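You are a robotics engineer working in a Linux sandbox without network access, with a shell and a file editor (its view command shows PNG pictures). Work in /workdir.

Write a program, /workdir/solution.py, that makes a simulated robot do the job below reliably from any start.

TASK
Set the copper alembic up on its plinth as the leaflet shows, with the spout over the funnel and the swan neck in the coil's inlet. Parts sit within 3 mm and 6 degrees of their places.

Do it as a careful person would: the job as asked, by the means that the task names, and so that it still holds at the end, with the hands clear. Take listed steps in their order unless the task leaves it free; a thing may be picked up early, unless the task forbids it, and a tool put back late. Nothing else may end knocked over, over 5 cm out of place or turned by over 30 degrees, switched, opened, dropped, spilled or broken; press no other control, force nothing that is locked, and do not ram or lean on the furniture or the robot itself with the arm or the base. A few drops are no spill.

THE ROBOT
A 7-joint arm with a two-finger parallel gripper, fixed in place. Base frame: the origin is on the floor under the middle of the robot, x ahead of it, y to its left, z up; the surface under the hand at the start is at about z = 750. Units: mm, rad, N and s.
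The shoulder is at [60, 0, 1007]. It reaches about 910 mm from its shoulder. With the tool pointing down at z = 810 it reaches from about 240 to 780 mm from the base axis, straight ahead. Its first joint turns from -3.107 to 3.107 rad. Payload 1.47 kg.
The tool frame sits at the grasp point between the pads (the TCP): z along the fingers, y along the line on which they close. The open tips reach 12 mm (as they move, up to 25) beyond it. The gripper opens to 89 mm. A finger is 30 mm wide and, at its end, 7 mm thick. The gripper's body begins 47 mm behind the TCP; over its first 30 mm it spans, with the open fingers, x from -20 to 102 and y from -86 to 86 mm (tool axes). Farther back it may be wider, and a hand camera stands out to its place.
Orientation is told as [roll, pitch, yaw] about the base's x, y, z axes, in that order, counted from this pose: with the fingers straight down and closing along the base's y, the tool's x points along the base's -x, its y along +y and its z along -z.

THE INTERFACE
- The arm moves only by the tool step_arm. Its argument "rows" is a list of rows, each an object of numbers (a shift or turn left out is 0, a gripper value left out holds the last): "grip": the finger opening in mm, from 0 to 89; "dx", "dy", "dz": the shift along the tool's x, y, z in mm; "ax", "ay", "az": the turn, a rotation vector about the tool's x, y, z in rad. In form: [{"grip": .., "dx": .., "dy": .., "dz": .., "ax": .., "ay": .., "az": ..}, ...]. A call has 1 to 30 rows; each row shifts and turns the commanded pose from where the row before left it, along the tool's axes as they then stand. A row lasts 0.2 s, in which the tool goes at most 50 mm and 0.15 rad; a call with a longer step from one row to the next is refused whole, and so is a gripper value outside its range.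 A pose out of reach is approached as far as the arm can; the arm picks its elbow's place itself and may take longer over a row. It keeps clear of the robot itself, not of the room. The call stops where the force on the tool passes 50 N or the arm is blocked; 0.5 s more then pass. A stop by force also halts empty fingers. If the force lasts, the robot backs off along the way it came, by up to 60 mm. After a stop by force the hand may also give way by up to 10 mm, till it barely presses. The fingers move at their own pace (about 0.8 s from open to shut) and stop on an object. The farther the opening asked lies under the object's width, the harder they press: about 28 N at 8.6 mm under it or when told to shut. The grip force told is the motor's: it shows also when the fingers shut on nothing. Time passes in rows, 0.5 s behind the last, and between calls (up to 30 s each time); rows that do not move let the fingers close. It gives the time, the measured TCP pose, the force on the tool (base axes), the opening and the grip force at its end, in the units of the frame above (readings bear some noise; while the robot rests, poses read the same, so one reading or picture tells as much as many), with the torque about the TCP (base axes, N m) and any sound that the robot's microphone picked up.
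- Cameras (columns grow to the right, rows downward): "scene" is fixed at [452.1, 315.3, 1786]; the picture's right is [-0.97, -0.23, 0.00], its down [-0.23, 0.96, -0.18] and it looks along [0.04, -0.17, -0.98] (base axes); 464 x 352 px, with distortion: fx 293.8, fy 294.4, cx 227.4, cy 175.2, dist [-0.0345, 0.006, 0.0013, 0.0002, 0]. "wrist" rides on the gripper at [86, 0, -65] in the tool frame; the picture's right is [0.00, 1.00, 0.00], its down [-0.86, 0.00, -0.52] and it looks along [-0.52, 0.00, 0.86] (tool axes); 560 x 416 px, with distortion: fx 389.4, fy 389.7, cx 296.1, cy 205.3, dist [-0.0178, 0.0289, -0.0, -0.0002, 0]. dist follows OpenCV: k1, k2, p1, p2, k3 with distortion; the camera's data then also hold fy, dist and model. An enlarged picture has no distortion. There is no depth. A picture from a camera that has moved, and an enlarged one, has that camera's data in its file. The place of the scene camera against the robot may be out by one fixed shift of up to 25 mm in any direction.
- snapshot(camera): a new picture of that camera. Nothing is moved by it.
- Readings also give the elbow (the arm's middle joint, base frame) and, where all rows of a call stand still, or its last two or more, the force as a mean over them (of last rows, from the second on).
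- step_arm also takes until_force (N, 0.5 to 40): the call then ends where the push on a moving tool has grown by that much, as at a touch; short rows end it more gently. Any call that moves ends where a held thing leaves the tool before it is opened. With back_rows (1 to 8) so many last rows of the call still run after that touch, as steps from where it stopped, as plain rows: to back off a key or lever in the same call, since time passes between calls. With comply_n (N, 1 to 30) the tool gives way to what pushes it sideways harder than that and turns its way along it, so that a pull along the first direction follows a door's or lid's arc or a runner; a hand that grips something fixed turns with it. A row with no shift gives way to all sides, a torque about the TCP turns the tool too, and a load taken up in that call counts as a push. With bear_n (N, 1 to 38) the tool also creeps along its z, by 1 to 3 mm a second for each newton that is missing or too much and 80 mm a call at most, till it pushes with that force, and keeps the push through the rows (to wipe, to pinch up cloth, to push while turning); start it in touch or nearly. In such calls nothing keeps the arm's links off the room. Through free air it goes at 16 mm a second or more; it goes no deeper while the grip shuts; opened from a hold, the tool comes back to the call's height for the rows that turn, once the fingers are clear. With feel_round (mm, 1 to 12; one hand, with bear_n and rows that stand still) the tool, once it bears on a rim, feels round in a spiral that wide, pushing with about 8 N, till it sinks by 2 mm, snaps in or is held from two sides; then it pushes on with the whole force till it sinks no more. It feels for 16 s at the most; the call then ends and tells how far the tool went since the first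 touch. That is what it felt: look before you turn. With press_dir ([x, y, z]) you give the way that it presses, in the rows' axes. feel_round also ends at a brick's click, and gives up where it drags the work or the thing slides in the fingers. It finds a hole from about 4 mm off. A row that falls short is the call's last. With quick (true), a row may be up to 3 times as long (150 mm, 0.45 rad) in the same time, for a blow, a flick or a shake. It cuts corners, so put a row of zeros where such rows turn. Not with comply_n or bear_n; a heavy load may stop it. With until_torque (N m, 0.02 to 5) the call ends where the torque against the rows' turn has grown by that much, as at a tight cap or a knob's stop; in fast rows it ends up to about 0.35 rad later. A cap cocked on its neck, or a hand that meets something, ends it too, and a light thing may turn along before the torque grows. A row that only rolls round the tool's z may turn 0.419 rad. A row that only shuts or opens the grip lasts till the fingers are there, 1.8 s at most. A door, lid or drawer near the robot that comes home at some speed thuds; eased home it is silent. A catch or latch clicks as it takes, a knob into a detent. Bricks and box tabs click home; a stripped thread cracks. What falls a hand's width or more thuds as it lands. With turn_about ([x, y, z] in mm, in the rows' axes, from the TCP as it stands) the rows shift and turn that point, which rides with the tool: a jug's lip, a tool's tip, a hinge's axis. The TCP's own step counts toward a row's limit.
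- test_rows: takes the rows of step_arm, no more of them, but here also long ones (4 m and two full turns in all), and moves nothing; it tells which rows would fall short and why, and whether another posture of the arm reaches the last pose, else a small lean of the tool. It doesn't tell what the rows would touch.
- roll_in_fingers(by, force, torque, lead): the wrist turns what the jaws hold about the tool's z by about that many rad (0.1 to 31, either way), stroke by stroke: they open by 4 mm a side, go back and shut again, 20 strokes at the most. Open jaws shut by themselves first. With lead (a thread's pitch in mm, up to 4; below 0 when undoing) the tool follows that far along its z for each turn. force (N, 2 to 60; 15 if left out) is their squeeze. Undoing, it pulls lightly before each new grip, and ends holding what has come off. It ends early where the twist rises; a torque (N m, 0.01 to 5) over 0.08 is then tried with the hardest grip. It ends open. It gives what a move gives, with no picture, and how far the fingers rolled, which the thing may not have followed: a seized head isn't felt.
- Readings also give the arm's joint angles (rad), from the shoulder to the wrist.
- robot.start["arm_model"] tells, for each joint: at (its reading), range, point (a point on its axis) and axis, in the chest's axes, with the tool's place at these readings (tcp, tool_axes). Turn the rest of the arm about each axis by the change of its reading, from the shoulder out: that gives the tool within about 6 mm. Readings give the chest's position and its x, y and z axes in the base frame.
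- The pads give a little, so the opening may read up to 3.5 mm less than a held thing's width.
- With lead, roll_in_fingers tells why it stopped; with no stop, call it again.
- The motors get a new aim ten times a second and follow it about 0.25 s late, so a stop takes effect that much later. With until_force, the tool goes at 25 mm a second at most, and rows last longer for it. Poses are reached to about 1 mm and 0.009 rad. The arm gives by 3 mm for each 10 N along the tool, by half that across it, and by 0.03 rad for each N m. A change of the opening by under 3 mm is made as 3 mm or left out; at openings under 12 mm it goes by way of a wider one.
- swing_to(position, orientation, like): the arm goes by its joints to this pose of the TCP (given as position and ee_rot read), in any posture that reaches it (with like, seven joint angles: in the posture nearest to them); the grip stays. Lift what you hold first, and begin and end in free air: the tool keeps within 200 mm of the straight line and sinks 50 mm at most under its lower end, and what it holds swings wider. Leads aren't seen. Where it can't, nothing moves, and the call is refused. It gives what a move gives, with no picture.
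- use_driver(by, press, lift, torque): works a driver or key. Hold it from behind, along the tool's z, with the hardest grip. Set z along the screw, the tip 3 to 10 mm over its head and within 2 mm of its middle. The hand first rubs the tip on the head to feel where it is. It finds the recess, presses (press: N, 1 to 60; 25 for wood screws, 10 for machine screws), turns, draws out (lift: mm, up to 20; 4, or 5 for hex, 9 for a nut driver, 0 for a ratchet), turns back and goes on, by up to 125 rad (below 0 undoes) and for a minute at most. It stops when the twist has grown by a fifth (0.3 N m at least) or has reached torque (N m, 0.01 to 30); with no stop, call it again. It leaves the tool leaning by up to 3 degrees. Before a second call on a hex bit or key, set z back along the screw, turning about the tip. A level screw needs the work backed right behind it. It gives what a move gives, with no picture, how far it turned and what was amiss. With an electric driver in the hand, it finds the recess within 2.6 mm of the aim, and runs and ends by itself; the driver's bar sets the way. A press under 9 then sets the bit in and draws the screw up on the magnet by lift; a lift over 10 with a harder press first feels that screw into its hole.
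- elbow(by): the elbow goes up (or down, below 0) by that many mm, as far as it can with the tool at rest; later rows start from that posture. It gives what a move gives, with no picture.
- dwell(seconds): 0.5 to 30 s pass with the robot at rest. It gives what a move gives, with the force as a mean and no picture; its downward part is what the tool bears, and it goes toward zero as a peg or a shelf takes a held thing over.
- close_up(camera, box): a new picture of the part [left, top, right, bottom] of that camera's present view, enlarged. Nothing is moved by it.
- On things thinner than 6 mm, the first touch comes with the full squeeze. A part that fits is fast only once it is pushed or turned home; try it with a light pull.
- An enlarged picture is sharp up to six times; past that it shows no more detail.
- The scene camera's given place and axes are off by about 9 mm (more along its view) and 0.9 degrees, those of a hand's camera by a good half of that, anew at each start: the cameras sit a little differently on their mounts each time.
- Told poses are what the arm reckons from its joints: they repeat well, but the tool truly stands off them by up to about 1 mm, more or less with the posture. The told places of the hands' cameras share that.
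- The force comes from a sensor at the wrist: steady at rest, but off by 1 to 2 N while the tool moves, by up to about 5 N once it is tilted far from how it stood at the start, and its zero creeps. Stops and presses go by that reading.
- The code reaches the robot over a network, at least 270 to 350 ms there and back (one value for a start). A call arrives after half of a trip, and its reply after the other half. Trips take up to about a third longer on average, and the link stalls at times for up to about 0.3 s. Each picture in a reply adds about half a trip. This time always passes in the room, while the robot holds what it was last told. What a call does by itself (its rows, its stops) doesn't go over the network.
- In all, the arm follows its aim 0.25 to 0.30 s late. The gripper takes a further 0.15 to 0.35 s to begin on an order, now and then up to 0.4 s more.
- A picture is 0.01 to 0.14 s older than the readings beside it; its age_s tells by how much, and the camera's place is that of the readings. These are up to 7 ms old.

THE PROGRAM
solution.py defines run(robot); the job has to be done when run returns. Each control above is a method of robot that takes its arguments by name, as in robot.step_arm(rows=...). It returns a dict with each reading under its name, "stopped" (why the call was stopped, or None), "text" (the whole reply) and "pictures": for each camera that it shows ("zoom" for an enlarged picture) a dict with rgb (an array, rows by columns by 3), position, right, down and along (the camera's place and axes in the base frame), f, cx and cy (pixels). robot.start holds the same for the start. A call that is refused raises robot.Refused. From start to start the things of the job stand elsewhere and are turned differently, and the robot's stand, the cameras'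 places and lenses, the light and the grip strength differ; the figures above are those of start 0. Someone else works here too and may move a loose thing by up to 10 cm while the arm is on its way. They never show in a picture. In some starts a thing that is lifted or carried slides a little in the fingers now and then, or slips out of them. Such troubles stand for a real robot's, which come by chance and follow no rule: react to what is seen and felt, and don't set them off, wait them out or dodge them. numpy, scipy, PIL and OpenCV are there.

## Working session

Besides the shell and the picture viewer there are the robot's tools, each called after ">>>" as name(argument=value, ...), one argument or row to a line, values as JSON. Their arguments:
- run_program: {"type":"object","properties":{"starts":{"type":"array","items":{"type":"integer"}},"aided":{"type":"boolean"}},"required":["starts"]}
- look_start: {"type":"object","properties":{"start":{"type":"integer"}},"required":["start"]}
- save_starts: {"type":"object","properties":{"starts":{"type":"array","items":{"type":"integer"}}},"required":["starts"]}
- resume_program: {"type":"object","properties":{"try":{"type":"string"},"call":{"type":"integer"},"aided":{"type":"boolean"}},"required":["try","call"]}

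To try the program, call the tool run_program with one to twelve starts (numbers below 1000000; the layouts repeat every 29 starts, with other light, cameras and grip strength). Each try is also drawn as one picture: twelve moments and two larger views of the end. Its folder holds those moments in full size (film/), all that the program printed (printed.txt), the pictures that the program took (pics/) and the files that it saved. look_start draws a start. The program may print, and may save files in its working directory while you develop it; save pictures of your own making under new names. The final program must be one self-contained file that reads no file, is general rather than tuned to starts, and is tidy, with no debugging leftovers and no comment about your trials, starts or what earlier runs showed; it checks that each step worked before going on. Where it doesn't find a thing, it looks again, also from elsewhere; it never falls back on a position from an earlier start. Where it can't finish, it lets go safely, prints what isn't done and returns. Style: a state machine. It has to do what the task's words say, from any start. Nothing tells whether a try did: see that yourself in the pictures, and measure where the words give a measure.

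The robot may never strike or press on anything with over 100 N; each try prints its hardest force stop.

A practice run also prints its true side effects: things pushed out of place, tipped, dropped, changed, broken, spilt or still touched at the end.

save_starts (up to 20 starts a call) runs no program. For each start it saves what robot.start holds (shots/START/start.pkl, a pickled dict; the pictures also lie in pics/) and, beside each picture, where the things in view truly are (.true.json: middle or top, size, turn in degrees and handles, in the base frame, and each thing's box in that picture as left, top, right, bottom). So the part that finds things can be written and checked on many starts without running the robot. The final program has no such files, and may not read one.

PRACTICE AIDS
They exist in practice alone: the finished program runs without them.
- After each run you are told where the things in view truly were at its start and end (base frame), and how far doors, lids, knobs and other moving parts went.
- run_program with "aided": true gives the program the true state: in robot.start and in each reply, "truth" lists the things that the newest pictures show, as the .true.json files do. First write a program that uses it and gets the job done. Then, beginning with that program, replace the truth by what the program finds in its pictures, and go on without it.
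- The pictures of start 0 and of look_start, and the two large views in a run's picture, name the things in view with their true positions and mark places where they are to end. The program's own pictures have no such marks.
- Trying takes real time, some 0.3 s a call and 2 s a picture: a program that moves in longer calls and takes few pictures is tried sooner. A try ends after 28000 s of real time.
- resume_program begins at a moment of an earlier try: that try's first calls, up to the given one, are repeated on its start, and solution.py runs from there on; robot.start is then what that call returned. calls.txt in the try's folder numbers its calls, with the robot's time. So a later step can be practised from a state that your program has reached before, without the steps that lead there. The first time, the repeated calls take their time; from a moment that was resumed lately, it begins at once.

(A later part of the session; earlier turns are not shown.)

```bash
cd /workdir && cat src/l_job.py && cat dev/hooks.py
```

```text
# -------------------------------------------------------------------- the job

BACK = shift(0, 0, -BACK_OFF)


def raised(p, height):
    return shift(0, 0, height) @ p


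class Job:
    """The state machine: each state is a method that returns the next state."""

    def __init__(self, robot):
        self.robot, self.arm, self.scene = robot, Arm(robot), None
        self.part = self.transfer = self.grasped = None
        self.awkward, self.early = {}, False
        self.setbacks = 0

    def run(self):
        state = self.find_plinth
        while state:
            try:
                state = state()
            except (Setback, self.robot.Refused) as trouble:
                print(f"{state.__name__}: {trouble}")
                self.setbacks += 1
                state = self.give_up

    # Moving and looking

    def travel(self, tool, load=None):
        arm = self.arm
        gap = self.transfer.width if load else arm.opening
        legs = self.scene.space(self.part if load else None).route(arm.aim, tool, gap, load)
        if not legs:
            raise Setback("no free way")
        if load:
            return arm.follow(legs)
        for leg in legs:
            try:
                arm.swing(leg[-1])
            except self.robot.Refused as why:
                _log('   refused',why)
                arm.follow([leg])

    def visit(self, target, distance, lean=0.54, roll=0.0):
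        """A list with a picture of a point from the best free vantage; empty if there is none."""
        space = self.scene.space()
        for tool in vantages(target, distance, lean, roll):
            eye = (tool @ CAMERA)[:3, 3]
            if space.room(tool, OPEN) > TRAVEL_ROOM and space.line_room(eye, target + 100 * unit(eye - target)) > 20:
                self.travel(tool)
                self.arm.grip(OPEN)
                return [self.arm.look()]
        return []

    def close_views(self, target):
        return self.visit(target, 200, 0.2, -1.0) + self.visit(target, 200, 0.2, 1.0)

    def wide_views(self):
        spots = (-300, -160), (-100, -160), (100, -160), (300, -160), (300, 80), (100, 80), (-100, 80), (-300, 80)
        return [view for spot in spots for view in self.visit(apply(self.scene.board, (*spot, MAT_Z)), 430)]

    def refit(self, views, part, guess, leeway, blurs):
        return fit_pose(views, part.shape, guess, leeway, blurs, others=self.scene.things(part)[1:])

    def look_at_load(self, leeway):
        """Take a picture and find in it how the part sits in the fingers."""
        view = self.arm.look()
        riding = copy.copy(view)
        riding.pose = CAMERA @ self.arm.mount
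        self.grasped, fit = fit_pose([riding], self.part.shape, self.grasped, leeway, (2.5, 1.2, 0.6, 0.35),
                                     about=np.zeros(3))
        view.screens.append((self.part.shape, inverse(riding.pose) @ self.grasped))
        return view

    def apparent_target(self, views):
        """The transfer's target, moved to where the pictures show what is to bear the part."""
        scene, part, target = self.scene, self.part, self.transfer.target
        if not self.transfer.goal.sink:
            return target
        if misfit(part, target, scene.seat(part))[0] > 25:
            return fit_group(views, [(HOLDERS, scene.board)], target[:3, 3], scene.things(part)[3:])[0] @ target
        scene.register(views, part)
        seat = scene.seat(part)
        return scene.borne(part) @ (pose(seat[:3, 3], target[:3, :3]) if part.round else seat)

    # States

    def find_plinth(self):
        arm = self.arm
        arm.glide(raised(arm.aim, 1220 - arm.aim[2, 3]), stride=45)
        for spot in ((560, 80), (520, -220), (420, 380), (380, 0)):
            arm.swing(vantages(np.array([*spot, TABLE_HEIGHT]), 600, 0.54, 0)[0])
            plinth = spot_plinth(arm.look())
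            if plinth is not None:
                plinth = pose(plinth[:3, 3]) @ turn(np.arctan2(plinth[1, 0], plinth[0, 0]) * Z)
                self.scene = Scene(plinth, plinth)
                return self.survey
        raise Setback("the plinth is not to be seen")

    def survey(self):
        scene, arm = self.scene, self.arm
        close = [view for lean, roll in ((0.3, -2.2), (0.6, -1.2), (1.2, 0), (0, 0), (0.6, 1.2), (0.3, 2.2))
                 for view in self.visit(scene.plinth[:3, 3], 270, lean, roll)]
        wide = self.wide_views()
        arm.mount, scene.board, scene.plinth, fit = calibrate(close + wide, scene.plinth)
        if fit.support < 0.4:
            raise Setback("the board does not look as it should")
        for view in wide:
            view.pose = view.told @ arm.mount
        survey = Survey(wide, scene.board)
        scene.leaflet = survey.leaflet()
        for (shape, place), margin in zip(scene.things(), (8, 2, 0)):
            survey.explain(shape, place, margin)
        scene.places = {seen.part.name: seen.place for seen in survey.find(list(PARTS.values()))}
        for part in scene.to_do():
            if part.name in scene.places:
                transfer = scene.when_due(part).plan(part)
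                if transfer is None or transfer.cost > EASY_COST:
                    self.awkward[part.name] = transfer.cost if transfer else np.inf
        return self.choose

    def choose(self):
        to_do = self.scene.to_do()
        if not to_do:
            return self.finish
        for part in to_do[1:]:
            transfer = part.name in self.awkward and self.scene.plan_ahead(part)
            if transfer and transfer.cost < self.awkward.pop(part.name) - 1:
                self.part, self.early = part, True
                return self.inspect
        self.part, self.early = to_do[0], False
        if self.part.name not in self.scene.places:
            raise Setback(f"the {self.part.name} is not to be seen")
        return self.inspect

    def inspect(self):
        scene, part = self.scene, self.part
        place = scene.places[part.name]
        views = self.close_views(apply(place, part.shape.middle))
        if len(part.phases) > 1:
            place = max(place @ part.phases, key=lambda spun: self.refit(
                views, part, spun, (1.5, 1.5, 1, 0.04, 0.04, 0.1), (1.5, 0.7))[1].support)
        place, fit = self.refit(views, part, place, (3, 3, 2, 0.08, 0.08, 0.1), (3, 1.8, 1, 0.6))
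        if fit.support < 0.35:
            raise Setback(f"the {part.name} is not where it was")
        scene.places[part.name] = place
        self.transfer = scene.plan_ahead(part) if self.early else scene.plan(part)
        if self.transfer is None:
            raise Setback(f"the {part.name} cannot be reached")
        return self.grasp

    def grasp(self):
        arm, part, transfer = self.arm, self.part, self.transfer
        arm.grip(transfer.width + SLACK)
        self.travel(transfer.source @ transfer.hold @ BACK)
        place, fit = self.refit([arm.look()], part, transfer.source, (1, 1, 0.5, 0.01, 0.01, 0.015), (2, 1, 0.5))
        if fit.support < 0.3:
            raise Setback(f"the {part.name} is not where it was")
        tool = place @ transfer.hold
        if arm.feel(tool @ shift(0, 0, -30), 7, 5) or arm.feel(tool, 7, 4):
            raise Setback(f"the hand met something at the {part.name}")
        arm.grip(0)
        if not -4.5 < arm.gap - transfer.width < 2:
            raise Setback(f"the {part.name} is not in the fingers")
        self.grasped = inverse(transfer.hold)
        arm.glide(raised(tool, transfer.lift), stride=10)
        self.look_at_load((1.5, 0.7, 1.5, 0.02, 0.04, 0.02))
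        return self.carry

    def carry(self):
        transfer = self.transfer
        hover = raised(transfer.target, transfer.goal.rise + LIFT)
        self.travel(hover @ inverse(self.grasped), (self.part.shape, self.grasped))
        return self.insert

    def insert(self):
        arm, goal = self.arm, self.transfer.goal
        views = [self.look_at_load((0.7, 0.4, 0.7, 0.01, 0.02, 0.01))]
        tool = self.apparent_target(views) @ inverse(self.grasped)
        arm.glide(raised(tool, goal.rise + 12), raised(tool, goal.sink + 8), stride=10)
        views.append(self.look_at_load((0.4, 0.3, 0.4, 0.005, 0.01, 0.005)))
        tool = self.apparent_target(views) @ inverse(self.grasped)
        arm.glide(raised(tool, goal.sink + 3))
        arm.feel(raised(tool, -3), 3)
        short = arm.aim[2, 3] - tool[2, 3]
        if short > 2:
            raise Setback(f"the {self.part.name} stands {short:.1f} mm short")
        return self.release

    def release(self):
        arm, scene, part = self.arm, self.scene, self.part
        arm.grip(self.transfer.width + SLACK)
        self.grasped = None
        arm.glide(arm.aim @ BACK, stride=8)
        views = [arm.look()]
        scene.places[part.name] = guess = self.transfer.target
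        if misfit(part, guess, scene.seat(part))[0] < 25:
            scene.register(views, part)
            guess = scene.borne(part) @ pose(scene.seat(part)[:3, 3], guess[:3, :3])
        scene.places[part.name], fit = self.refit(views, part, guess, (0.7, 0.7, 0.3, 0.005, 0.005, 0.02), (1.5, 0.8, 0.4))
        return self.choose

    def finish(self):
        self.visit(apply(self.scene.plinth, (0, 0, 120)), 420, 1.3)
        print("The alembic is set up.")

    def give_up(self):
        print("Not done:", ", ".join(part.name for part in self.scene.to_do()) if self.scene else "everything")


def run(robot):
    Job(robot).run()
# ---- development hooks (never part of the final program)
import time as _time, pickle as _pickle, os as _os, traceback as _tb, sys as _sys
np.set_printoptions(precision=2, suppress=True, linewidth=220)
_LOG=open('log.txt','w'); _T0=_time.process_time(); _N=[0]; _JOB=[None]; _VIEWS=[]; _FITS=[]
def _log(*a):
    j=_JOB[0]; t=j.arm.reading['time_s'] if j else 0
    print(f"{t:6.1f} c{_time.process_time()-_T0:4.0f}",*a,file=_LOG,flush=True)
def _name(shape):
    for n,p in PARTS.items():
        if p.shape is shape: return n
    return {id(PLINTH):'plinth',id(HOLDERS):'holders',id(LEAFLET):'leaflet'}.get(id(shape),'?')
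_look=Arm.look
def _look2(self):
    v=_look(self); v.number=len(_VIEWS); _VIEWS.append(v); return v
Arm.look=_look2
_fit=fit_pose
def fit_pose(views,shape,guess,leeway,blurs,spacing=1.5,others=(),about=None):
    place,fit=_fit(views,shape,guess,leeway,blurs,spacing,others,about)
    f=_sys._getframe(1); chain=[]
    while f and len(chain)<3: chain.append(f.f_code.co_name); f=f.f_back
    if not {'judge','<lambda>','spot_plinth','<listcomp>'}&set(chain):
        k=len(_FITS)
        _FITS.append(dict(chain=chain,name=_name(shape),guess=guess,place=place,leeway=leeway,blurs=blurs,about=about,support=fit.support,
            views=[(v.number,v.pose,[(_name(s) if isinstance(s,Shape) else float(2*s.blocks[0,0,1]),p) for s,p in v.screens]) for v in views],others=[(_name(s),p) for s,p in others]))
        _log(f"   fit{k} {chain[0]:16s}{_name(shape):11s} v{[v.number for v in views]} sup {fit.support:.2f} n {fit.count:4.0f} d{fit.values[:3]} r{np.degrees(fit.values[3:])} sd{fit.spread[:3]} {np.degrees(fit.spread[3:])}")
    return place,fit
_feel=Arm.feel
def _feel2(self,tool,force,stride=1.0):
    f0=np.array(self.reading['ft_force']);t0=np.array(self.reading['torque'])
    r=_feel(self,tool,force,stride)
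    _log(f"   feel touched={r} left{tool_of(self.reading)[:3,3]-tool[:3,3]} df{np.array(self.reading['ft_force'])-f0} dt{np.array(self.reading['torque'])-t0} {self.reading['stopped']}")
    return r
Arm.feel=_feel2
_step=Arm.step
def _step2(self,poses,**o):
    r=_step(self,poses,**o)
    if not r and not o: _log('   STOP',self.reading['text'][:400])
    for k in self.reading:
        if 'sound' in k and self.reading[k]: _log('   SOUND',self.reading[k])
    return r
Arm.step=_step2
_grip=Arm.grip
def _grip2(self,o):
    before=self.opening;z=self.reading['position'][2];_grip(self,o)
    if o==0 or before==0: _log(f"   grip {o} gap {self.gap} force {self.reading['gripper_force']} f{np.array(self.reading['ft_force'])} dz {self.reading['position'][2]-z:.1f} q{np.array(self.reading['joint angles'])}")
Arm.grip=_grip2
_sw=Arm.swing
def _sw2(self,tool):
    t0=self.reading['time_s'];q0=np.array(self.reading['joint angles']);_sw(self,tool);q=np.array(self.reading['joint angles'])
    dq=q-solve_arm(tool)[0][0];e=self.aim[:3,3]-tool[:3,3]
    if _VERBOSE or np.abs(dq).max()>.15 or np.linalg.norm(e)>3 or self.reading['stopped']: _log(f"   swing {self.reading['time_s']-t0:.1f}s move {np.abs(q-q0).max():.2f} dq{dq} e{e} {self.reading['stopped']}")
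Arm.swing=_sw2
_VERBOSE=True
_fg=fit_group
def fit_group(views,things,about,others):
    m,fit=_fg(views,things,about,others);k=len(_FITS)
    _FITS.append(dict(chain=['group'],name=[_name(s) for s,_ in things],place=[m@p for _,p in things],guess=[p for _,p in things],about=about,support=fit.support,
            views=[(v.number,v.pose,[(_name(s) if isinstance(s,Shape) else float(2*s.blocks[0,0,1]),p) for s,p in v.screens]) for v in views],others=[(_name(s),p) for s,p in others]))
    _log(f"   fit{k} group {len(things)} v{[v.number for v in views]} sup {fit.support:.2f} n {fit.count:4.0f} d{fit.values[:3]} r{np.degrees(fit.values[3]):.2f} sd{fit.spread[:3]}")
    return m,fit
def _wrap(name):
    fn=getattr(Job,name)
    def state(self,*a):
        _JOB[0]=self; _log(name.upper(),self.part.name if self.part else '')
        try: r=fn(self,*a)
        except Exception as e:
            _log('   !!',repr(e)); raise
        t=self.transfer
        if r and r.__name__=='grasp':
            lean=lambda p:round(np.degrees(angle_between((p@t.hold)[:3,2],-Z)))
            _log(f"   plan cost {t.cost:.1f} w{t.width} lean {lean(t.source)}>{lean(t.target)} src{t.source[:3,3]} tilt {np.degrees(angle_between(t.source[:3,2],Z)):.0f} dst{t.target[:3,3]} tcp{t.hold[:3,3]}")
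        if name=='release':
            p=self.part;pl=self.scene.places.get(p.name)
            if pl is not None: _log(f"   placed off{apply(inverse(self.scene.seat(p)),pl[:3,3])} misfit{np.array(misfit(p,pl,self.scene.seat(p)))*(1,1,57.3)}")
        if name=='survey':
            _log('   mount',self.arm.mount[:3,3],'plinth',self.scene.plinth[:3,3],'missing',[n for n in PARTS if n not in self.scene.places],self.awkward)
        return r
    state.__name__=name; setattr(Job,name,state)
for _n in 'find_plinth survey search choose inspect grasp carry insert release check recover set_down review finish give_up'.split():
    if hasattr(Job,_n): _wrap(_n)
_run=run
def run(robot):
    try: _run(robot)
    except Exception:
        _log(_tb.format_exc()); print(_tb.format_exc()[-600:])
    j=_JOB[0]
    _pickle.dump(dict(views=[(cv2.imencode('.jpg',v.rgb,[cv2.IMWRITE_JPEG_QUALITY,97])[1],v.f,v.centre,v.told) for v in _VIEWS],fits=_FITS,mount=j.arm.mount,
        scene=j.scene and (j.scene.board,j.scene.plinth,j.scene.leaflet,j.scene.places)),open('out.pkl','wb'))
    _log('END')
```

```bash
cd /workdir && cat src/k_scene.py src/j_planning.py
```

```text
# ------------------------------------------------------------------ the scene

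HOLDER_DEPTH, EASY_COST = 12.0, 6.0


def rocked(shape, place):
    """The turn in which a shape comes to rest on level ground."""
    spokes = shape.skin.mean(0) - shape.skin
    for step in np.geomspace(0.1, 0.01, 16):
        options = [place, *(turn(step * heading(angle)) @ place for angle in np.arange(8) * np.pi / 4)]
        place = min(options, key=lambda option: (spokes @ option[2, :3]).max())
    return pose(axes=place[:3, :3])


def misfit(part, place, seat):
    """How far a part stands from a seat: sideways, in height and in angle."""
    away = apply(place, part.shape.middle) - apply(seat, part.shape.middle)
    angle = angle_between(place[:3, 2], seat[:3, 2]) if part.round else np.linalg.norm(turn_between(place, seat))
    return np.hypot(*away[:2]), abs(away[2]), angle


class Scene:
    """Where the board, the plinth, the leaflet and the parts were last seen."""

    def __init__(self, board, plinth):
        self.board, self.plinth, self.leaflet, self.places = board, plinth, None, {}

    def seat(self, part):
        return self.plinth @ part.seat

    def seated(self, part):
        return part.name in self.places and np.less(misfit(part, self.places[part.name], self.seat(part)),
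                                                    (3.0, 2.2, 0.09)).all()

    def to_do(self):
        return [part for part in PARTS.values() if not self.seated(part)]

    def things(self, without=None):
        leaflet = (UNSEEN, self.board) if self.leaflet is None else (LEAFLET, self.leaflet)
        return [leaflet, (PLINTH, self.plinth), (HOLDERS, self.board),
                *((PARTS[name].shape, place) for name, place in self.places.items() if PARTS[name] is not without)]

    def space(self, without=None):
        return Space(self.board, self.things(without))

    def register(self, views, without):
        """Move the plinth and what is seated on it to where the pictures show them."""
        names = [part.name for part in PARTS.values() if part is not without and self.seated(part)]
        things = [(PLINTH, self.plinth), *((PARTS[name].shape, self.places[name]) for name in names)]
        motion, fit = fit_group(views, things, self.seat(without)[:3, 3], self.things(without)[3:])
        self.plinth = motion @ self.plinth
        self.places.update({name: motion @ self.places[name] for name in names})
        return fit

    def borne(self, part):
        """The motion that takes a part's seat to where its bearers stand."""
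        bearers = [PARTS[name] for name in part.bearers]
        mouths = [bearer.shape.skin[:, 2].max() * Z for bearer in bearers]
        wanted = [apply(self.seat(bearer), mouth) for bearer, mouth in zip(bearers, mouths)]
        found = [apply(self.places[bearer.name], mouth) for bearer, mouth in zip(bearers, mouths)]
        motion = pose((found[0] - wanted[0]) * (1, 1, 0)) if bearers else np.eye(4)
        if len(bearers) > 1:
            motion = motion @ turn(aligning(*((b - a) * (1, 1, 0) for a, b in (wanted, found))), wanted[0])
            motion = pose((found[1] - apply(motion, wanted[1])) * (0.25, 0.25, 0)) @ motion
        return motion

    def when_due(self, part):
        """The scene as it will be when it is a part's turn."""
        later = copy.deepcopy(self)
        for earlier in itertools.takewhile(lambda other: other is not part, self.to_do()):
            later.places[earlier.name] = self.seat(earlier)
        return later

    def source(self, part):
        place = self.places[part.name]
        on_seat = misfit(part, place, self.seat(part))[0] < 25
        return Rest(all_holds(part.name), place, self.space(part),
                    rise=part.sink + part.covers if on_seat else HOLDER_DEPTH)

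    def destination(self, holds):
        part = holds.part
        return Rest(holds, self.seat(part), self.space(part), part.sink, part.sink + part.covers)

    def free_spots(self, part, space, count):
        """Roomy spots on the mat within easy reach."""
        edge = part.shape.radius + 5
        spots = ground_grid(self.board, (edge - 360, edge - 205), (360 - edge, 110 - edge), 15, MAT_Z).reshape(-1, 3)
        standing = space.cloud[len(space.rim):, :2]
        room = cKDTree(standing).query(spots[:, :2])[0] - part.shape.radius
        merit = np.where(room > 12, np.minimum(room, 70) - 0.12 * np.abs(np.hypot(*spots[:, :2].T) - 480), -np.inf)
        for _ in range(count):
            if merit.max() > -np.inf:
                best = spots[merit.argmax()]
                merit[np.linalg.norm(spots - best, axis=1) < 120] = -np.inf
                yield best

    def stages(self, holds, space):
        """Rests at which a part can be put down to be taken in another way."""
        part, place = holds.part, self.places[holds.part.name]
        turns = [*spins(1 if part.round else 8)] if part.stands else []
        if place[2, 2] < 0.8:
            turns += [*spins(8) @ rocked(part.shape, place)]
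        rests = [Rest(holds, settled(self.board, part.shape, pose(spot - apply(turned, part.shape.middle)) @ turned), space)
                 for spot in self.free_spots(part, space, 2) for turned in turns]
        return rests + [Rest(holds, self.board @ seat, space, HOLDER_DEPTH, HOLDER_DEPTH) for seat in part.holder]

    def plan(self, part):
        """The next transfer that brings a part towards its seat, or None."""
        holds = all_holds(part.name)
        ends = [self.source(part), self.destination(holds)]
        transfer = first_transfer(ends)
        if transfer is None or transfer.cost > EASY_COST:
            transfer = first_transfer(ends + self.stages(holds, self.space(part)))
        return transfer

    def plan_ahead(self, part):
        """A transfer that puts a part aside now, to where it can be reached when it is due, or None."""
        holds, later = all_holds(part.name), self.when_due(part)
        space = Space(self.board, self.things(part) + later.things(part))
        return first_transfer([self.source(part), later.destination(holds), *self.stages(holds, space)], direct=False)
# ------------------------------------------------------------ planning grasps

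BACK_OFF, LIFT, SLACK, TRANSFER_COST = 42.0, 25.0, 12.0, 2.5


class Holds:
    """Ways to hold a part: tool poses in its frame, with their widths and costs."""

    def __init__(self, part, ways, least_room=2.0):
        self.part, self.least_room, self.sure = part, least_room, set()
        self.tools, self.widths, self.costs = map(np.array, zip(*ways))

    def confirm(self, k):
        """Rule a hold out if the part is in the hand's way; tell whether that was checked before."""
        if k in self.sure:
            return True
        self.sure.add(k)
        points, width = apply(inverse(self.tools[k]), self.part.shape.fine_skin), self.widths[k]
        if not hand(width + 1.5).room(points) or any(hand(width + SLACK).room(points + back * Z) < 3.5
                                                     for back in (0, 12, 24, 36)):
            self.costs[k] = np.inf
        return False


@cache
def all_holds(name):
    """A part's holds; those with a long line of contact in the middle of the pads cost least."""
    part, ways = PARTS[name], []
    for grip in part.grips:
        line, across, tip = unit(grip.line), np.array(grip.across or Y, float), fingertip(grip.width)
        contact = grip.middle + np.outer(np.linspace(-grip.half, grip.half, 41), line)
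        square = pose(grip.middle, np.c_[np.cross(line, across), across, -line])
        turns = spins(1 if part.round else 2 if grip.across else 24, line, grip.middle)
        for lean, depth, aside in itertools.product(spins(36, Y), (0, 3, 6, 9, 13, 18), (0, -6, 6, -11, 11)):
            tool = square @ lean @ shift(aside, 0, depth - tip)
            x, _, z = apply(inverse(tool), contact).T
            length = 2 * grip.half * np.mean((np.abs(x) < 13.5) & (z < tip - 1.5) & (z > tip - 30))
            if length > 3:
                cost = grip.cost + 5 / min(length, 16) + 0.015 * abs(aside) + 0.01 * abs(depth - 9)
                ways += [(spun, grip.width, cost + 0.4 * (1 + spun[2, 2])) for spun in turns @ tool]
    return Holds(part, ways)


class Rest:
    """A pose at which a part rests, and what each hold costs there.

    The part fits sink mm deep into what bears it, and is free rise mm above its rest.
    """

    def __init__(self, holds, place, space, sink=0.0, rise=0.0):
        self.holds, self.sink, self.rise = holds, sink, rise
        self.space = space.around(apply(place, holds.part.grips[0].middle))
        self.places = place @ spins(24 if holds.part.round else 1)
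        tools = self.places @ holds.tools[:, None]
        self.ground, self.costs = np.full((2, *tools.shape[:2]), np.inf)
        self.links, self.sure = np.zeros((*tools.shape[:2], 3, 4, 3)), np.zeros(tools.shape[:2], bool)
        for width in np.unique(holds.widths):
            which = (holds.widths == width)[:, None] & (tools[..., 2, 2] < 0.1)
            corners = np.r_[hand(width).corners[:8], hand(width + SLACK).corners]
            corners = corners @ tools[which, :3, :3].transpose(0, 2, 1) + tools[which, None, :3, 3]
            self.ground[which] = space.above_ground(corners).min(1)
        which = (self.ground > holds.least_room) & (self.ground < np.inf)
        joints, room, links = solve_arm(self.stations(tools[which]))
        room, joints = room.reshape(-1, 3).min(1), joints[::3]
        self.links[which] = links.reshape(-1, 3, 4, 3)
        self.costs[which] = np.where(room > 0.03, np.maximum(0, 0.5 - room) + np.abs(joints[:, [4, 6]]) @ (0.15, 0.05)
                                     + self.squeeze(self.ground[which]), np.inf)
        self.best = self.costs.min(1)

    @staticmethod
    def squeeze(room):
        return 3 / np.minimum(room, 12)

    def stations(self, tool):
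        """The tool at the part, backed off from it, and with the part lifted."""
        return np.stack([tool, tool @ shift(0, 0, -BACK_OFF), shift(0, 0, self.rise + LIFT) @ tool], -3)

    def spun(self, k):
        """Of the poses that are all the same to the part, the best for a hold."""
        return self.places[self.costs[k].argmin()]

    def confirm(self, k):
        """Reckon a hold's cost with all that stands round it; tell whether that was done before."""
        at = k, self.costs[k].argmin()
        if self.sure[at]:
            return True
        width, least, space, room = self.holds.widths[k], self.holds.least_room, self.space, self.ground[at]
        there, back, up = self.stations(self.spun(k) @ self.holds.tools[k])
        for tool, gap, spare in ((there, width + SLACK, 0), (there, width, 0), (back, width + SLACK, 4), (up, width, 2),
                                 ((there + back) / 2, width + SLACK, 0)):
            if room > least:
                room = min(room, space.hand_room(tool, gap) - spare)
        if room > least:
            room = min(room, *(space.arm_room(links) - 5 for links in self.links[at]))
        self.costs[at] += self.squeeze(room) - self.squeeze(self.ground[at]) if room > least else np.inf
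        self.sure[at], self.best[k] = True, self.costs[k].min()
        return False


@dataclass
class Transfer:
    """The first move of a plan: a hold, the part's pose before and after, and the whole plan's cost."""
    hold: np.ndarray
    width: float
    source: np.ndarray
    lift: float
    target: np.ndarray
    goal: Rest
    cost: float


def first_transfer(rests, direct=True):
    """The first step of the best way to bring a part from the first rest to the second, by way of any others."""
    holds = rests[0].holds

    def through(a, b):
        return TRANSFER_COST + holds.costs + rests[a].best + rests[b].best

    def measure(a, b):
        while True:
            costs = through(a, b)
            k = costs.argmin()
            if costs[k] == np.inf or (holds.confirm(k) and rests[a].confirm(k) and rests[b].confirm(k)):
                chosen[a, b] = k
                return costs[k]

    chosen, nodes = {}, range(len(rests))
    lengths = np.array([[through(a, b).min() for b in nodes] for a in nodes])
    if not direct:
        lengths[0, 1] = np.inf
    way = shortest_way(lengths, measure)
    if not way:
        return None
    k, goal = chosen[way[0]], rests[way[0][1]]
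    source = rests[0].places[0]
    spin = inverse(source) @ rests[0].spun(k)
    return Transfer(spin @ holds.tools[k], holds.widths[k], source, rests[0].rise + LIFT, goal.spun(k) @ inverse(spin), goal,
                    sum(lengths[pair] for pair in way))
```

```bash
cd /workdir && cat src/a_geometry.py src/b_solids.py src/c_kit.py
```

```text
import copy
import itertools
from dataclasses import dataclass, field
from functools import cache, cached_property

import cv2
import numpy as np
from scipy.optimize import linear_sum_assignment
from scipy.sparse.csgraph import dijkstra
from scipy.spatial import cKDTree
from scipy.spatial.transform import Rotation


# ------------------------------------------------------------------ geometry
# A pose is a 4 x 4 matrix. Lengths are in mm, angles in rad.

X, Y, Z = np.eye(3)


def unit(v):
    v = np.asarray(v, float)
    return v / np.maximum(np.linalg.norm(v, axis=-1, keepdims=True), 1e-12)


def pose(place=(0, 0, 0), axes=np.eye(3)):
    matrix = np.eye(4)
    matrix[:3, :3], matrix[:3, 3] = axes, place
    return matrix


def shift(x, y, z):
    return pose((x, y, z))


def turn(vector, about=(0, 0, 0)):
    """The turn by a rotation vector about a point."""
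    axes = cv2.Rodrigues(np.asarray(vector, float))[0]
    return pose(about - axes @ about, axes)


def spins(count, axis=Z, about=(0, 0, 0)):
    """Even steps of a full turn about an axis."""
    return np.array([turn(2 * np.pi * k / count * axis, about) for k in range(count)])


def inverse(p):
    return pose(-p[:3, :3].T @ p[:3, 3], p[:3, :3].T)


def apply(p, points):
    return np.asarray(points, float) @ p[:3, :3].T + p[:3, 3]


def nudge(step, about=(0, 0, 0)):
    """The motion by three shifts and a rotation vector."""
    return pose(step[:3]) @ turn(step[3:6], about)


def turn_between(a, b):
    """The rotation vector, in outer axes, that takes pose a to pose b."""
    return Rotation.from_matrix(b[:3, :3] @ a[:3, :3].T).as_rotvec()


def angle_between(a, b):
    return float(np.arccos(np.clip(unit(a) @ unit(b), -1, 1)))


def aligning(a, b):
    """The shortest rotation vector that takes direction a to direction b."""
    axis = np.cross(a, b)
    if np.linalg.norm(axis) < 1e-9:
        axis = np.cross(a, X if abs(a[0]) < 0.9 else Y)
    return unit(axis) * angle_between(a, b)


def heading(angle):
    return np.array([np.cos(angle), np.sin(angle), 0.0])


def blend(a, b, share):
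    axes = turn(share * turn_between(a, b))[:3, :3] @ a[:3, :3]
    return pose(a[:3, 3] + share * (b[:3, 3] - a[:3, 3]), axes)


def spaced(length, spacing):
    """Fractions that split a length into even pieces, at their middles."""
    count = max(1, round(length / spacing))
    return (np.arange(count) + 0.5) / count
# -------------------------------------------------------------------- solids
# Each solid tells its signed distance, points on its skin, and the edges that
# an eye sees of it, as rows of point, tangent and weight.

OUTLINE, CREASE = 1.0, 0.5


def edge_rows(points, tangents, weight):
    rows = np.empty((len(points), 7))
    rows[:, :3], rows[:, 3:6], rows[:, 6] = points, tangents, weight
    return rows


class Lathe:
    """A solid of revolution; its (radius, height) profile runs anticlockwise."""

    CELL, BORDER = 0.2, 4.0

    def __init__(self, profile, colour, frame=np.eye(4), stripes=()):
        self.profile, self.colour = np.array(profile, float), colour
        self.frame, self.stripes = frame, stripes
        self.sides = np.roll(self.profile, -1, 0) - self.profile
        self.normals = unit(self.sides[:, ::-1] * (1, -1))

    @cached_property
    def table(self):
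        low = np.array([0, self.profile[:, 1].min() - self.BORDER])
        high = self.profile.max(0) + self.BORDER
        grid = np.stack(np.meshgrid(*(np.arange(a, b, self.CELL) for a, b in zip(low, high)),
                                    indexing="ij"), -1)
        gap, inside = np.full(grid.shape[:2], np.inf), np.zeros(grid.shape[:2], bool)
        for start, side in zip(self.profile, self.sides):
            away = grid - start
            if start[0] > 0 or side[0] != 0:
                share = np.clip(away @ side / (side @ side), 0, 1)
                gap = np.minimum(gap, np.linalg.norm(away - share[..., None] * side, axis=-1))
            if side[1] != 0:
                share = (away[..., 1] + 1e-6) / side[1]
                inside ^= (share >= 0) & (share < 1) & (away[..., 0] < share * side[0])
        return low, np.where(inside, -gap, gap).astype(np.float32)

    def distance(self, points):
        low, table = self.table
        local = apply(inverse(self.frame), points)
        r, z = np.hypot(local[..., 0], local[..., 1]) / self.CELL, (local[..., 2] - low[1]) / self.CELL
        i, j = np.minimum(r, table.shape[0] - 1), np.clip(z, 0, table.shape[1] - 1)
        return table[(i + 0.5).astype(int), (j + 0.5).astype(int)] + self.CELL * np.hypot(r - i, z - j)

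    def skin(self, spacing):
        rings = [start + share * side for start, side in zip(self.profile, self.sides)
                 for share in spaced(np.linalg.norm(side), spacing) - spaced(np.linalg.norm(side), spacing)[0]]
        return apply(self.frame, np.vstack([self.circle(r, z, spacing)[0] for r, z in rings]))

    @staticmethod
    def circle(r, z, spacing):
        angle = 2 * np.pi * spaced(2 * np.pi * r, min(spacing, max(r / 2, 0.1)))
        outward = np.c_[np.cos(angle), np.sin(angle), 0 * angle]
        return r * outward + z * Z, outward

    def edges(self, eye, spacing):
        eye = apply(inverse(self.frame), eye)
        reach, bearing, rows = np.hypot(*eye[:2]), np.arctan2(eye[1], eye[0]), []
        for k, ((r, z), side, normal) in enumerate(zip(self.profile, self.sides, self.normals)):
            before = self.normals[k - 1]
            if r > 0:
                points, outward = self.circle(r, z, spacing)
                across, up = outward @ eye - r, eye[2] - z
                faces = [n[0] * across + n[1] * up > 0 for n in (before, normal)]
                convex = before[0] * normal[1] > before[1] * normal[0]
                weight = np.where(faces[0] != faces[1], OUTLINE * convex,
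                                  CREASE * (faces[0] & (before @ normal < 0.75)))
                rows.append(edge_rows(points, outward[:, [1, 0, 2]] * (-1, 1, 0), weight))
            if normal[0] > 0.05:
                cosine = (r - normal[1] * (eye[2] - z) / normal[0]) / max(reach, 1e-6)
                if abs(cosine) < 1:
                    along = (r, z) + spaced(np.linalg.norm(side), spacing)[:, None] * side
                    for sign in (-1, 1):
                        basis = np.array([heading(bearing + sign * np.arccos(cosine)), Z])
                        weight = OUTLINE * min(1, np.linalg.norm(side) / spacing)
                        rows.append(edge_rows(along @ basis, unit(side) @ basis, weight))
        for r, z in self.stripes:
            points, outward = self.circle(r, z, spacing)
            rows.append(edge_rows(points, outward[:, [1, 0, 2]] * (-1, 1, 0), OUTLINE * (outward @ eye > r)))
        rows = np.vstack(rows)
        return edge_rows(apply(self.frame, rows[:, :3]), rows[:, 3:6] @ self.frame[:3, :3].T, rows[:, 6])


class Tube:
    """A round pipe along a chain of points."""

    CELL = 0.7

    def __init__(self, path, radius, colour):
        self.path, self.radius, self.colour = np.array(path, float), radius, colour

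    def stations(self, spacing):
        sides = np.diff(self.path, axis=0)
        marks = np.r_[0, np.cumsum(np.linalg.norm(sides, axis=1))]
        at = spaced(marks[-1], spacing) * marks[-1]
        k = np.searchsorted(marks, at) - 1
        return self.path[k] + (at - marks[k])[:, None] * unit(sides)[k], unit(sides)[k]

    @cached_property
    def table(self):
        low, high = self.path.min(0) - self.radius - 3, self.path.max(0) + self.radius + 3
        grid = np.stack(np.meshgrid(*(np.arange(a, b, self.CELL) for a, b in zip(low, high)),
                                    indexing="ij"), -1)
        return low, (cKDTree(self.stations(1.0)[0]).query(grid)[0] - self.radius).astype(np.float32)

    def distance(self, points):
        low, table = self.table
        cell = (points - low) / self.CELL
        kept = np.clip(cell, 0, np.array(table.shape) - 1)
        i, j, k = np.moveaxis((kept + 0.5).astype(int), -1, 0)
        return table[i, j, k] + 0.3 + self.CELL * np.linalg.norm(cell - kept, axis=-1)

    def skin(self, spacing):
        centres, along = self.stations(spacing)
        u = unit(np.cross(along, (0.3, 0.9, 0.2)))
        v = np.cross(along, u)
        return np.vstack([centres + self.radius * (np.cos(a) * u + np.sin(a) * v)
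                          for a in np.arange(6) * np.pi / 3])

    def edges(self, eye, spacing):
        centres, along = self.stations(spacing)
        aside = self.radius * unit(np.cross(along, eye - centres))
        return np.vstack([edge_rows(centres + sign * aside, along, OUTLINE) for sign in (-1, 1)])


class Box:
    """A block between two corners."""

    def __init__(self, low, high, colour=None, frame=np.eye(4)):
        self.half, self.colour = np.abs(np.subtract(high, low)) / 2, colour
        self.frame = frame @ pose(np.add(low, high) / 2)

    def distance(self, points):
        out = np.abs(apply(inverse(self.frame), points)) - self.half
        a, b, c = np.moveaxis(out, -1, 0)
        return (np.sqrt(np.maximum(a, 0) ** 2 + np.maximum(b, 0) ** 2 + np.maximum(c, 0) ** 2)
                + np.minimum(np.maximum(np.maximum(a, b), c), 0))

    def skin(self, spacing):
        ticks = [np.linspace(-h, h, int(np.ceil(2 * h / spacing)) + 1) for h in self.half]
        grid = np.stack(np.meshgrid(*ticks), -1).reshape(-1, 3)
        return apply(self.frame, grid[(np.abs(grid) > self.half - 1e-6).any(1)])

    def edges(self, eye, spacing):
        eye, rows = apply(inverse(self.frame), eye), []
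        for k, a, b in itertools.product(range(3), (-1, 1), (-1, 1)):
            i, j = (k + 1) % 3, (k + 2) % 3
            seen = int(a * eye[i] > self.half[i]) + int(b * eye[j] > self.half[j])
            if seen:
                shares = spaced(2 * self.half[k], spacing)
                points = np.tile(self.half, (len(shares), 1))
                points[:, i] *= a
                points[:, j] *= b
                points[:, k] *= 2 * shares - 1
                rows.append(edge_rows(apply(self.frame, points), self.frame[:3, k],
                                      OUTLINE if seen == 1 else CREASE))
        return np.vstack(rows) if rows else np.empty((0, 7))


class Shape:
    """A rigid union of solids."""

    def __init__(self, *solids, halo=-0.3, grain=4.0):
        self.solids, self.halo, self.grain = solids, halo, grain

    @cached_property
    def skin(self):
        return np.vstack([solid.skin(self.grain) for solid in self.solids])

    @cached_property
    def fine_skin(self):
        return np.vstack([solid.skin(0.6 * self.grain) for solid in self.solids])

    @cached_property
    def middle(self):
        return (self.skin.min(0) + self.skin.max(0)) / 2

    @cached_property
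    def radius(self):
        return np.linalg.norm(self.skin - self.middle, axis=1).max()

    def distance(self, points):
        return np.min([solid.distance(points) for solid in self.solids], axis=0)

    def hides(self, points, eye):
        """Which points lie behind the shape, grown by its halo, seen from the eye."""
        rays = unit(eye - points)
        nearest = np.einsum("ij,ij->i", self.middle - points, rays)
        chord = (self.radius + self.halo) ** 2 - ((self.middle - points) ** 2).sum(1) + nearest ** 2
        chord = np.sqrt(np.maximum(chord, 0))
        at = np.maximum(nearest - chord, 0.6)
        end = np.minimum(nearest + chord, np.linalg.norm(eye - points, axis=1))
        hidden, live = np.zeros(len(points), bool), np.flatnonzero(at < end)
        ahead = 0.9 * np.arange(6)
        while len(live):
            gap = self.distance(points[live, None] + (at[live, None] + ahead)[..., None] * rays[live, None])
            hidden[live] = (gap < self.halo).any(1)
            at[live] += ahead[-1] + np.maximum(0.9, 0.7 * (gap[:, -1] - self.halo))
            live = live[~hidden[live] & (at[live] < end[live])]
        return hidden

    def edges(self, eye, spacing):
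        rows = np.vstack([solid.edges(eye, spacing) for solid in self.solids])
        rows = rows[rows[:, 6] > 0]
        rows = rows[self.distance(rows[:, :3]) > -0.4]
        return rows[~self.hides(rows[:, :3], eye)]
# ------------------------------------------------------------------- the kit
# A part's frame has its origin in the middle of its foot and z up its axis.
# The plinth's frame lies in its top: x runs from the still towards the phial,
# y away from the front. All sizes are those of the kit itself.

COPPER, BRASS, IRON, STEEL, AMBER, WALNUT, BEECH, PAPER, MAT, TABLE = range(10)
MAT_Z, TABLE_Z = -14.0, -23.0
STILL_X, COOLER_X, PHIAL_X = -90.0, 50.0, 108.0


def hoop(inner, outer, low, high):
    return [(inner, low), (outer, low), (outer, high), (inner, high)]


def holder(x, y, bore, radius, height):
    return Lathe([(0, 0), (radius, 0), (radius, height), (bore, height), (bore, 1), (0, 1)],
                 BEECH, shift(x, y, MAT_Z))


def worm():
    angle = np.linspace(0, 5.07 * 2 * np.pi, 122)
    helix = np.c_[21.45 * np.cos(angle), 21.45 * np.sin(angle), 5.9 + 1.213 * angle]
    return np.r_[helix, [(8, 8, 47), (1, 1, 48.6), (0, 0, 52)]]


PLINTH = Shape(
    Box((-139.6, -49.6, MAT_Z + 1), (139.6, 49.6, -1), WALNUT),
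    *(Lathe(hoop(bore, bore + 2.8, 0, height), BRASS, shift(x, 0, 0)) for x, bore, height in (
        (STILL_X, 20.8, 4.9), (STILL_X, 29.7, 5.85), (COOLER_X, 20.8, 5.85), (PHIAL_X, 16.75, 5.8))))
HOLDERS = Shape(holder(104.5, -160, 5.0, 11, 15.7), holder(300, -45, 2.95, 9, 15.7),
                holder(180, 75, 6.5, 12, 55.8), holder(320, 75, 5.5, 11.5, 11.6))
BOARD = Shape(Box((-370, -215, TABLE_Z), (370, 120, MAT_Z), BEECH), grain=40.0)
MAT_SHEET = Shape(Box((-361.5, -206.5, MAT_Z - 0.1), (361.5, 111.5, MAT_Z), MAT), grain=40.0)
LEAFLET = Shape(Box((-210, -1, 0), (210, 1, 323), PAPER, turn(-0.61 * X)), grain=12.0)
BENCH = Shape(Box((-640, -600, TABLE_Z), (-435, -127, 132)), grain=10.0)
UNSEEN = Shape(Box((-450, -300, 0), (450, 300, 75)),
               Box((-150, 0, 0), (450, 1, 340), frame=shift(0, 125, TABLE_Z) @ turn(-0.6 * X)), grain=30.0)


@dataclass
class Grip:
    """Where the pads take a part: a line of contact and the width across it."""
    middle: tuple
    half: float
    width: float
    line: tuple = (0, 0, 1)
    across: tuple = None
    cost: float = 0.0


@dataclass
class Part:
    """A part and its seat on the plinth.

    sink is how deep it fits into what bears it, and covers how much of the
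    way down before that leads over another part. holder lists its seats in its
    holder on the board; stands tells whether it stands safely without one.
    """
    name: str
    shape: Shape
    grips: list
    seat: np.ndarray
    sink: float
    bearers: tuple = ()
    covers: float = 0.0
    round: bool = True
    flat: bool = False
    phases: np.ndarray = (np.eye(4),)
    stands: bool = True
    holder: np.ndarray = ()

    @property
    def colours(self):
        colours = {solid.colour for solid in self.shape.solids}
        return sorted(colours | {PAPER} if AMBER in colours else colours)


PARTS = {part.name: part for part in (
    Part("burner", Shape(Lathe(
        [(0, 0), (18.3, 0), (19.9, 1.3), (19.9, 20), (7, 27), (7, 34), (3, 34), (2.5, 41), (0, 41)], BRASS)),
        [Grip((0, 0, 13.5), 6.5, 40)], shift(STILL_X, 0, 0), 5),
    Part("stove ring", Shape(
        Lathe([(25.9, 0), (28.2, 0), (28.95, 0.9), (28.95, 11.9), (25.9, 11.9)], IRON),
        Lathe(hoop(25.9, 28.95, 40.25, 51.7), IRON),
        *(Box((26.25, -4, 12), (28.75, 4, 40), IRON, turn(k * np.pi / 3 * Z)) for k in range(6))),
        [Grip((0, 0, 46), 6, 58)], shift(STILL_X, 0, 0), 6, covers=35, phases=spins(36)[:6]),
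    Part("boiler", Shape(Lathe(
        [(0, 0), (23.8, 0), (25.4, 1.3), (25.4, 4.9), (32.7, 4.9), (39.8, 12.7), (42.5, 24), (41.1, 36.4),
         (33.1, 46.8), (23.95, 53.1), (23.95, 65), (24.95, 66), (23.95, 67), (21.3, 67), (21.3, 52), (0, 52)],
        COPPER)),
        [Grip((0, 0, 61), 6, 49)], shift(STILL_X, 0, 47), 5, ("stove ring",)),
    Part("column", Shape(Lathe(
        [(18.3, 0), (20.2, 0), (20.2, 7.7), (24.97, 7.7), (24.97, 10.5), (23.97, 11.6), (23.97, 46),
         (24.97, 46.9), (23.97, 47.9), (21.3, 47.9), (21.3, 10), (18.3, 10)], COPPER)),
        [Grip((0, 0, 37), 11, 49)], shift(STILL_X, 0, 106), 8, ("boiler",)),
    Part("sieve", Shape(Lathe(
        [(0, 0), (19.6, 0), (20.65, 1.2), (20.65, 2.95), (2.95, 2.95), (2.95, 42), (6, 42), (6, 53), (4, 55),
         (0, 55)], STEEL)),
        [Grip((0, 0, 47.5), 5.5, 12)], shift(STILL_X, 0, 116), 38, ("column",)),
    Part("helmet", Shape(Lathe(
        [(17, 0), (19.8, 0), (20.7, 1), (20.7, 6.8), (23.9, 6.8), (27.9, 14.3), (28.95, 23.3), (25, 34.8),
         (15.85, 44), (9.45, 51), (9, 60), (6.05, 60), (6.05, 42), (17, 25)], COPPER)),
        [Grip((0, 0, 56), 4, 18, cost=0.3), Grip((0, 0, 22), 6, 57)], shift(STILL_X, 0, 147), 7, ("column",),
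        covers=17),
    Part("pedestal", Shape(Lathe(
        [(0, 0), (19, 0), (19.9, 1), (19.9, 7), (6.85, 13), (6.85, 72), (24.85, 78), (24.85, 85.7),
         (20.6, 85.7), (20.6, 81), (0, 81)], IRON)),
        [Grip((0, 0, 82), 4, 50), Grip((0, 0, 50), 15, 14, cost=0.3)], shift(COOLER_X, 0, 0), 6),
    Part("phial", Shape(Lathe(
        [(0, 0), (14.4, 0), (16, 1.3), (16, 32), (8.47, 37.8), (8.47, 51.5), (8, 52), (5.3, 52), (5.3, 35),
         (0, 35)], AMBER, stripes=[(16, 8.8), (16, 27.9)])),
        [Grip((0, 0, 24), 8, 32), Grip((0, 0, 45.5), 6, 17, cost=0.2)], shift(PHIAL_X, 0, 0), 6),
    Part("funnel", Shape(Lathe(
        [(0, 0), (3, 0), (4.48, 2.2), (4.48, 12), (8, 12), (8, 14), (7, 14), (16, 26), (16, 34), (14.4, 34),
         (14.4, 27), (4, 14.5), (0, 14.5)], STEEL)),
        [Grip((0, 0, 30), 4, 32)], shift(PHIAL_X, 0, 40), 12, ("phial",),
        stands=False, holder=[shift(104.5, -160, MAT_Z + 4)]),
    Part("bucket", Shape(
        Lathe([(0, 0), (18.8, 0), (20.1, 1), (20.1, 5.1), (27.85, 5.1), (27.85, 60.2), (28.75, 61), (27.85, 62),
               (25.2, 62), (25.2, 8), (0, 8)], COPPER),
        Tube([(27, 0, 21.8), (52, 0, 20), (56, 0, 18.5), (58, 0, 14), (58, 0, 5)], 2.75, BRASS)),
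        [Grip((0, 0, 51), 11, 56)], shift(COOLER_X, 0, 81), 5, ("pedestal",), round=False),
    Part("coil", Shape(
        Lathe([(18.3, 0), (23.1, 0), (24.3, 0.9), (24.3, 3), (18.3, 3)], COPPER),
        Lathe([(0, 51.4), (4.2, 51.4), (7.96, 58.5), (7.96, 73.5), (7.4, 74), (5.5, 74), (5.5, 62), (0, 62)],
              BRASS),
        Tube(worm(), 2.8, COPPER)),
        [Grip((0, 0, 67), 7, 16)], shift(COOLER_X, 0, 89), 54, ("bucket",), round=False,
        phases=spins(24)),
    Part("swan neck", Shape(
        Lathe([(0, 46), (4, 46), (5.4, 48), (5.4, 56), (9, 56), (9, 79.8), (3.4, 79.8), (3.4, 65), (0, 65)], BRASS),
        Tube([(8, 0, 68), (50, 0, 79.7), (100, 0, 68), (132.3, 0, 49), (140, 0, 36.6), (140, 0, 0)], 3.8, COPPER)),
        [Grip((68, 0, 75.5), 14, 7.6, line=(50, 0, -11.7))], shift(STILL_X, 0, 151), 12, ("helmet", "coil"),
        round=False, flat=True, stands=False, holder=[shift(180, 75, MAT_Z)]),
    Part("thermometer", Shape(
        Lathe([(0, 0), (1.4, 0), (2.48, 1.9), (2.48, 13), (5, 13), (5, 19), (0, 19)], STEEL),
        Lathe([(0, -6), (13.96, -6), (13.96, 6), (0, 6)], STEEL, shift(0, 0, 31) @ turn(np.pi / 2 * X))),
        [Grip((0, 0, 31), 6, 28, line=(0, 1, 0), across=(1, 0, 0)), Grip((0, 0, 33), 10, 12, across=(0, 1, 0))],
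        shift(STILL_X, 0, 218), 13,
        ("swan neck",), round=False, flat=True, stands=False, holder=shift(300, -45, MAT_Z + 3) @ spins(18)),
)}
```

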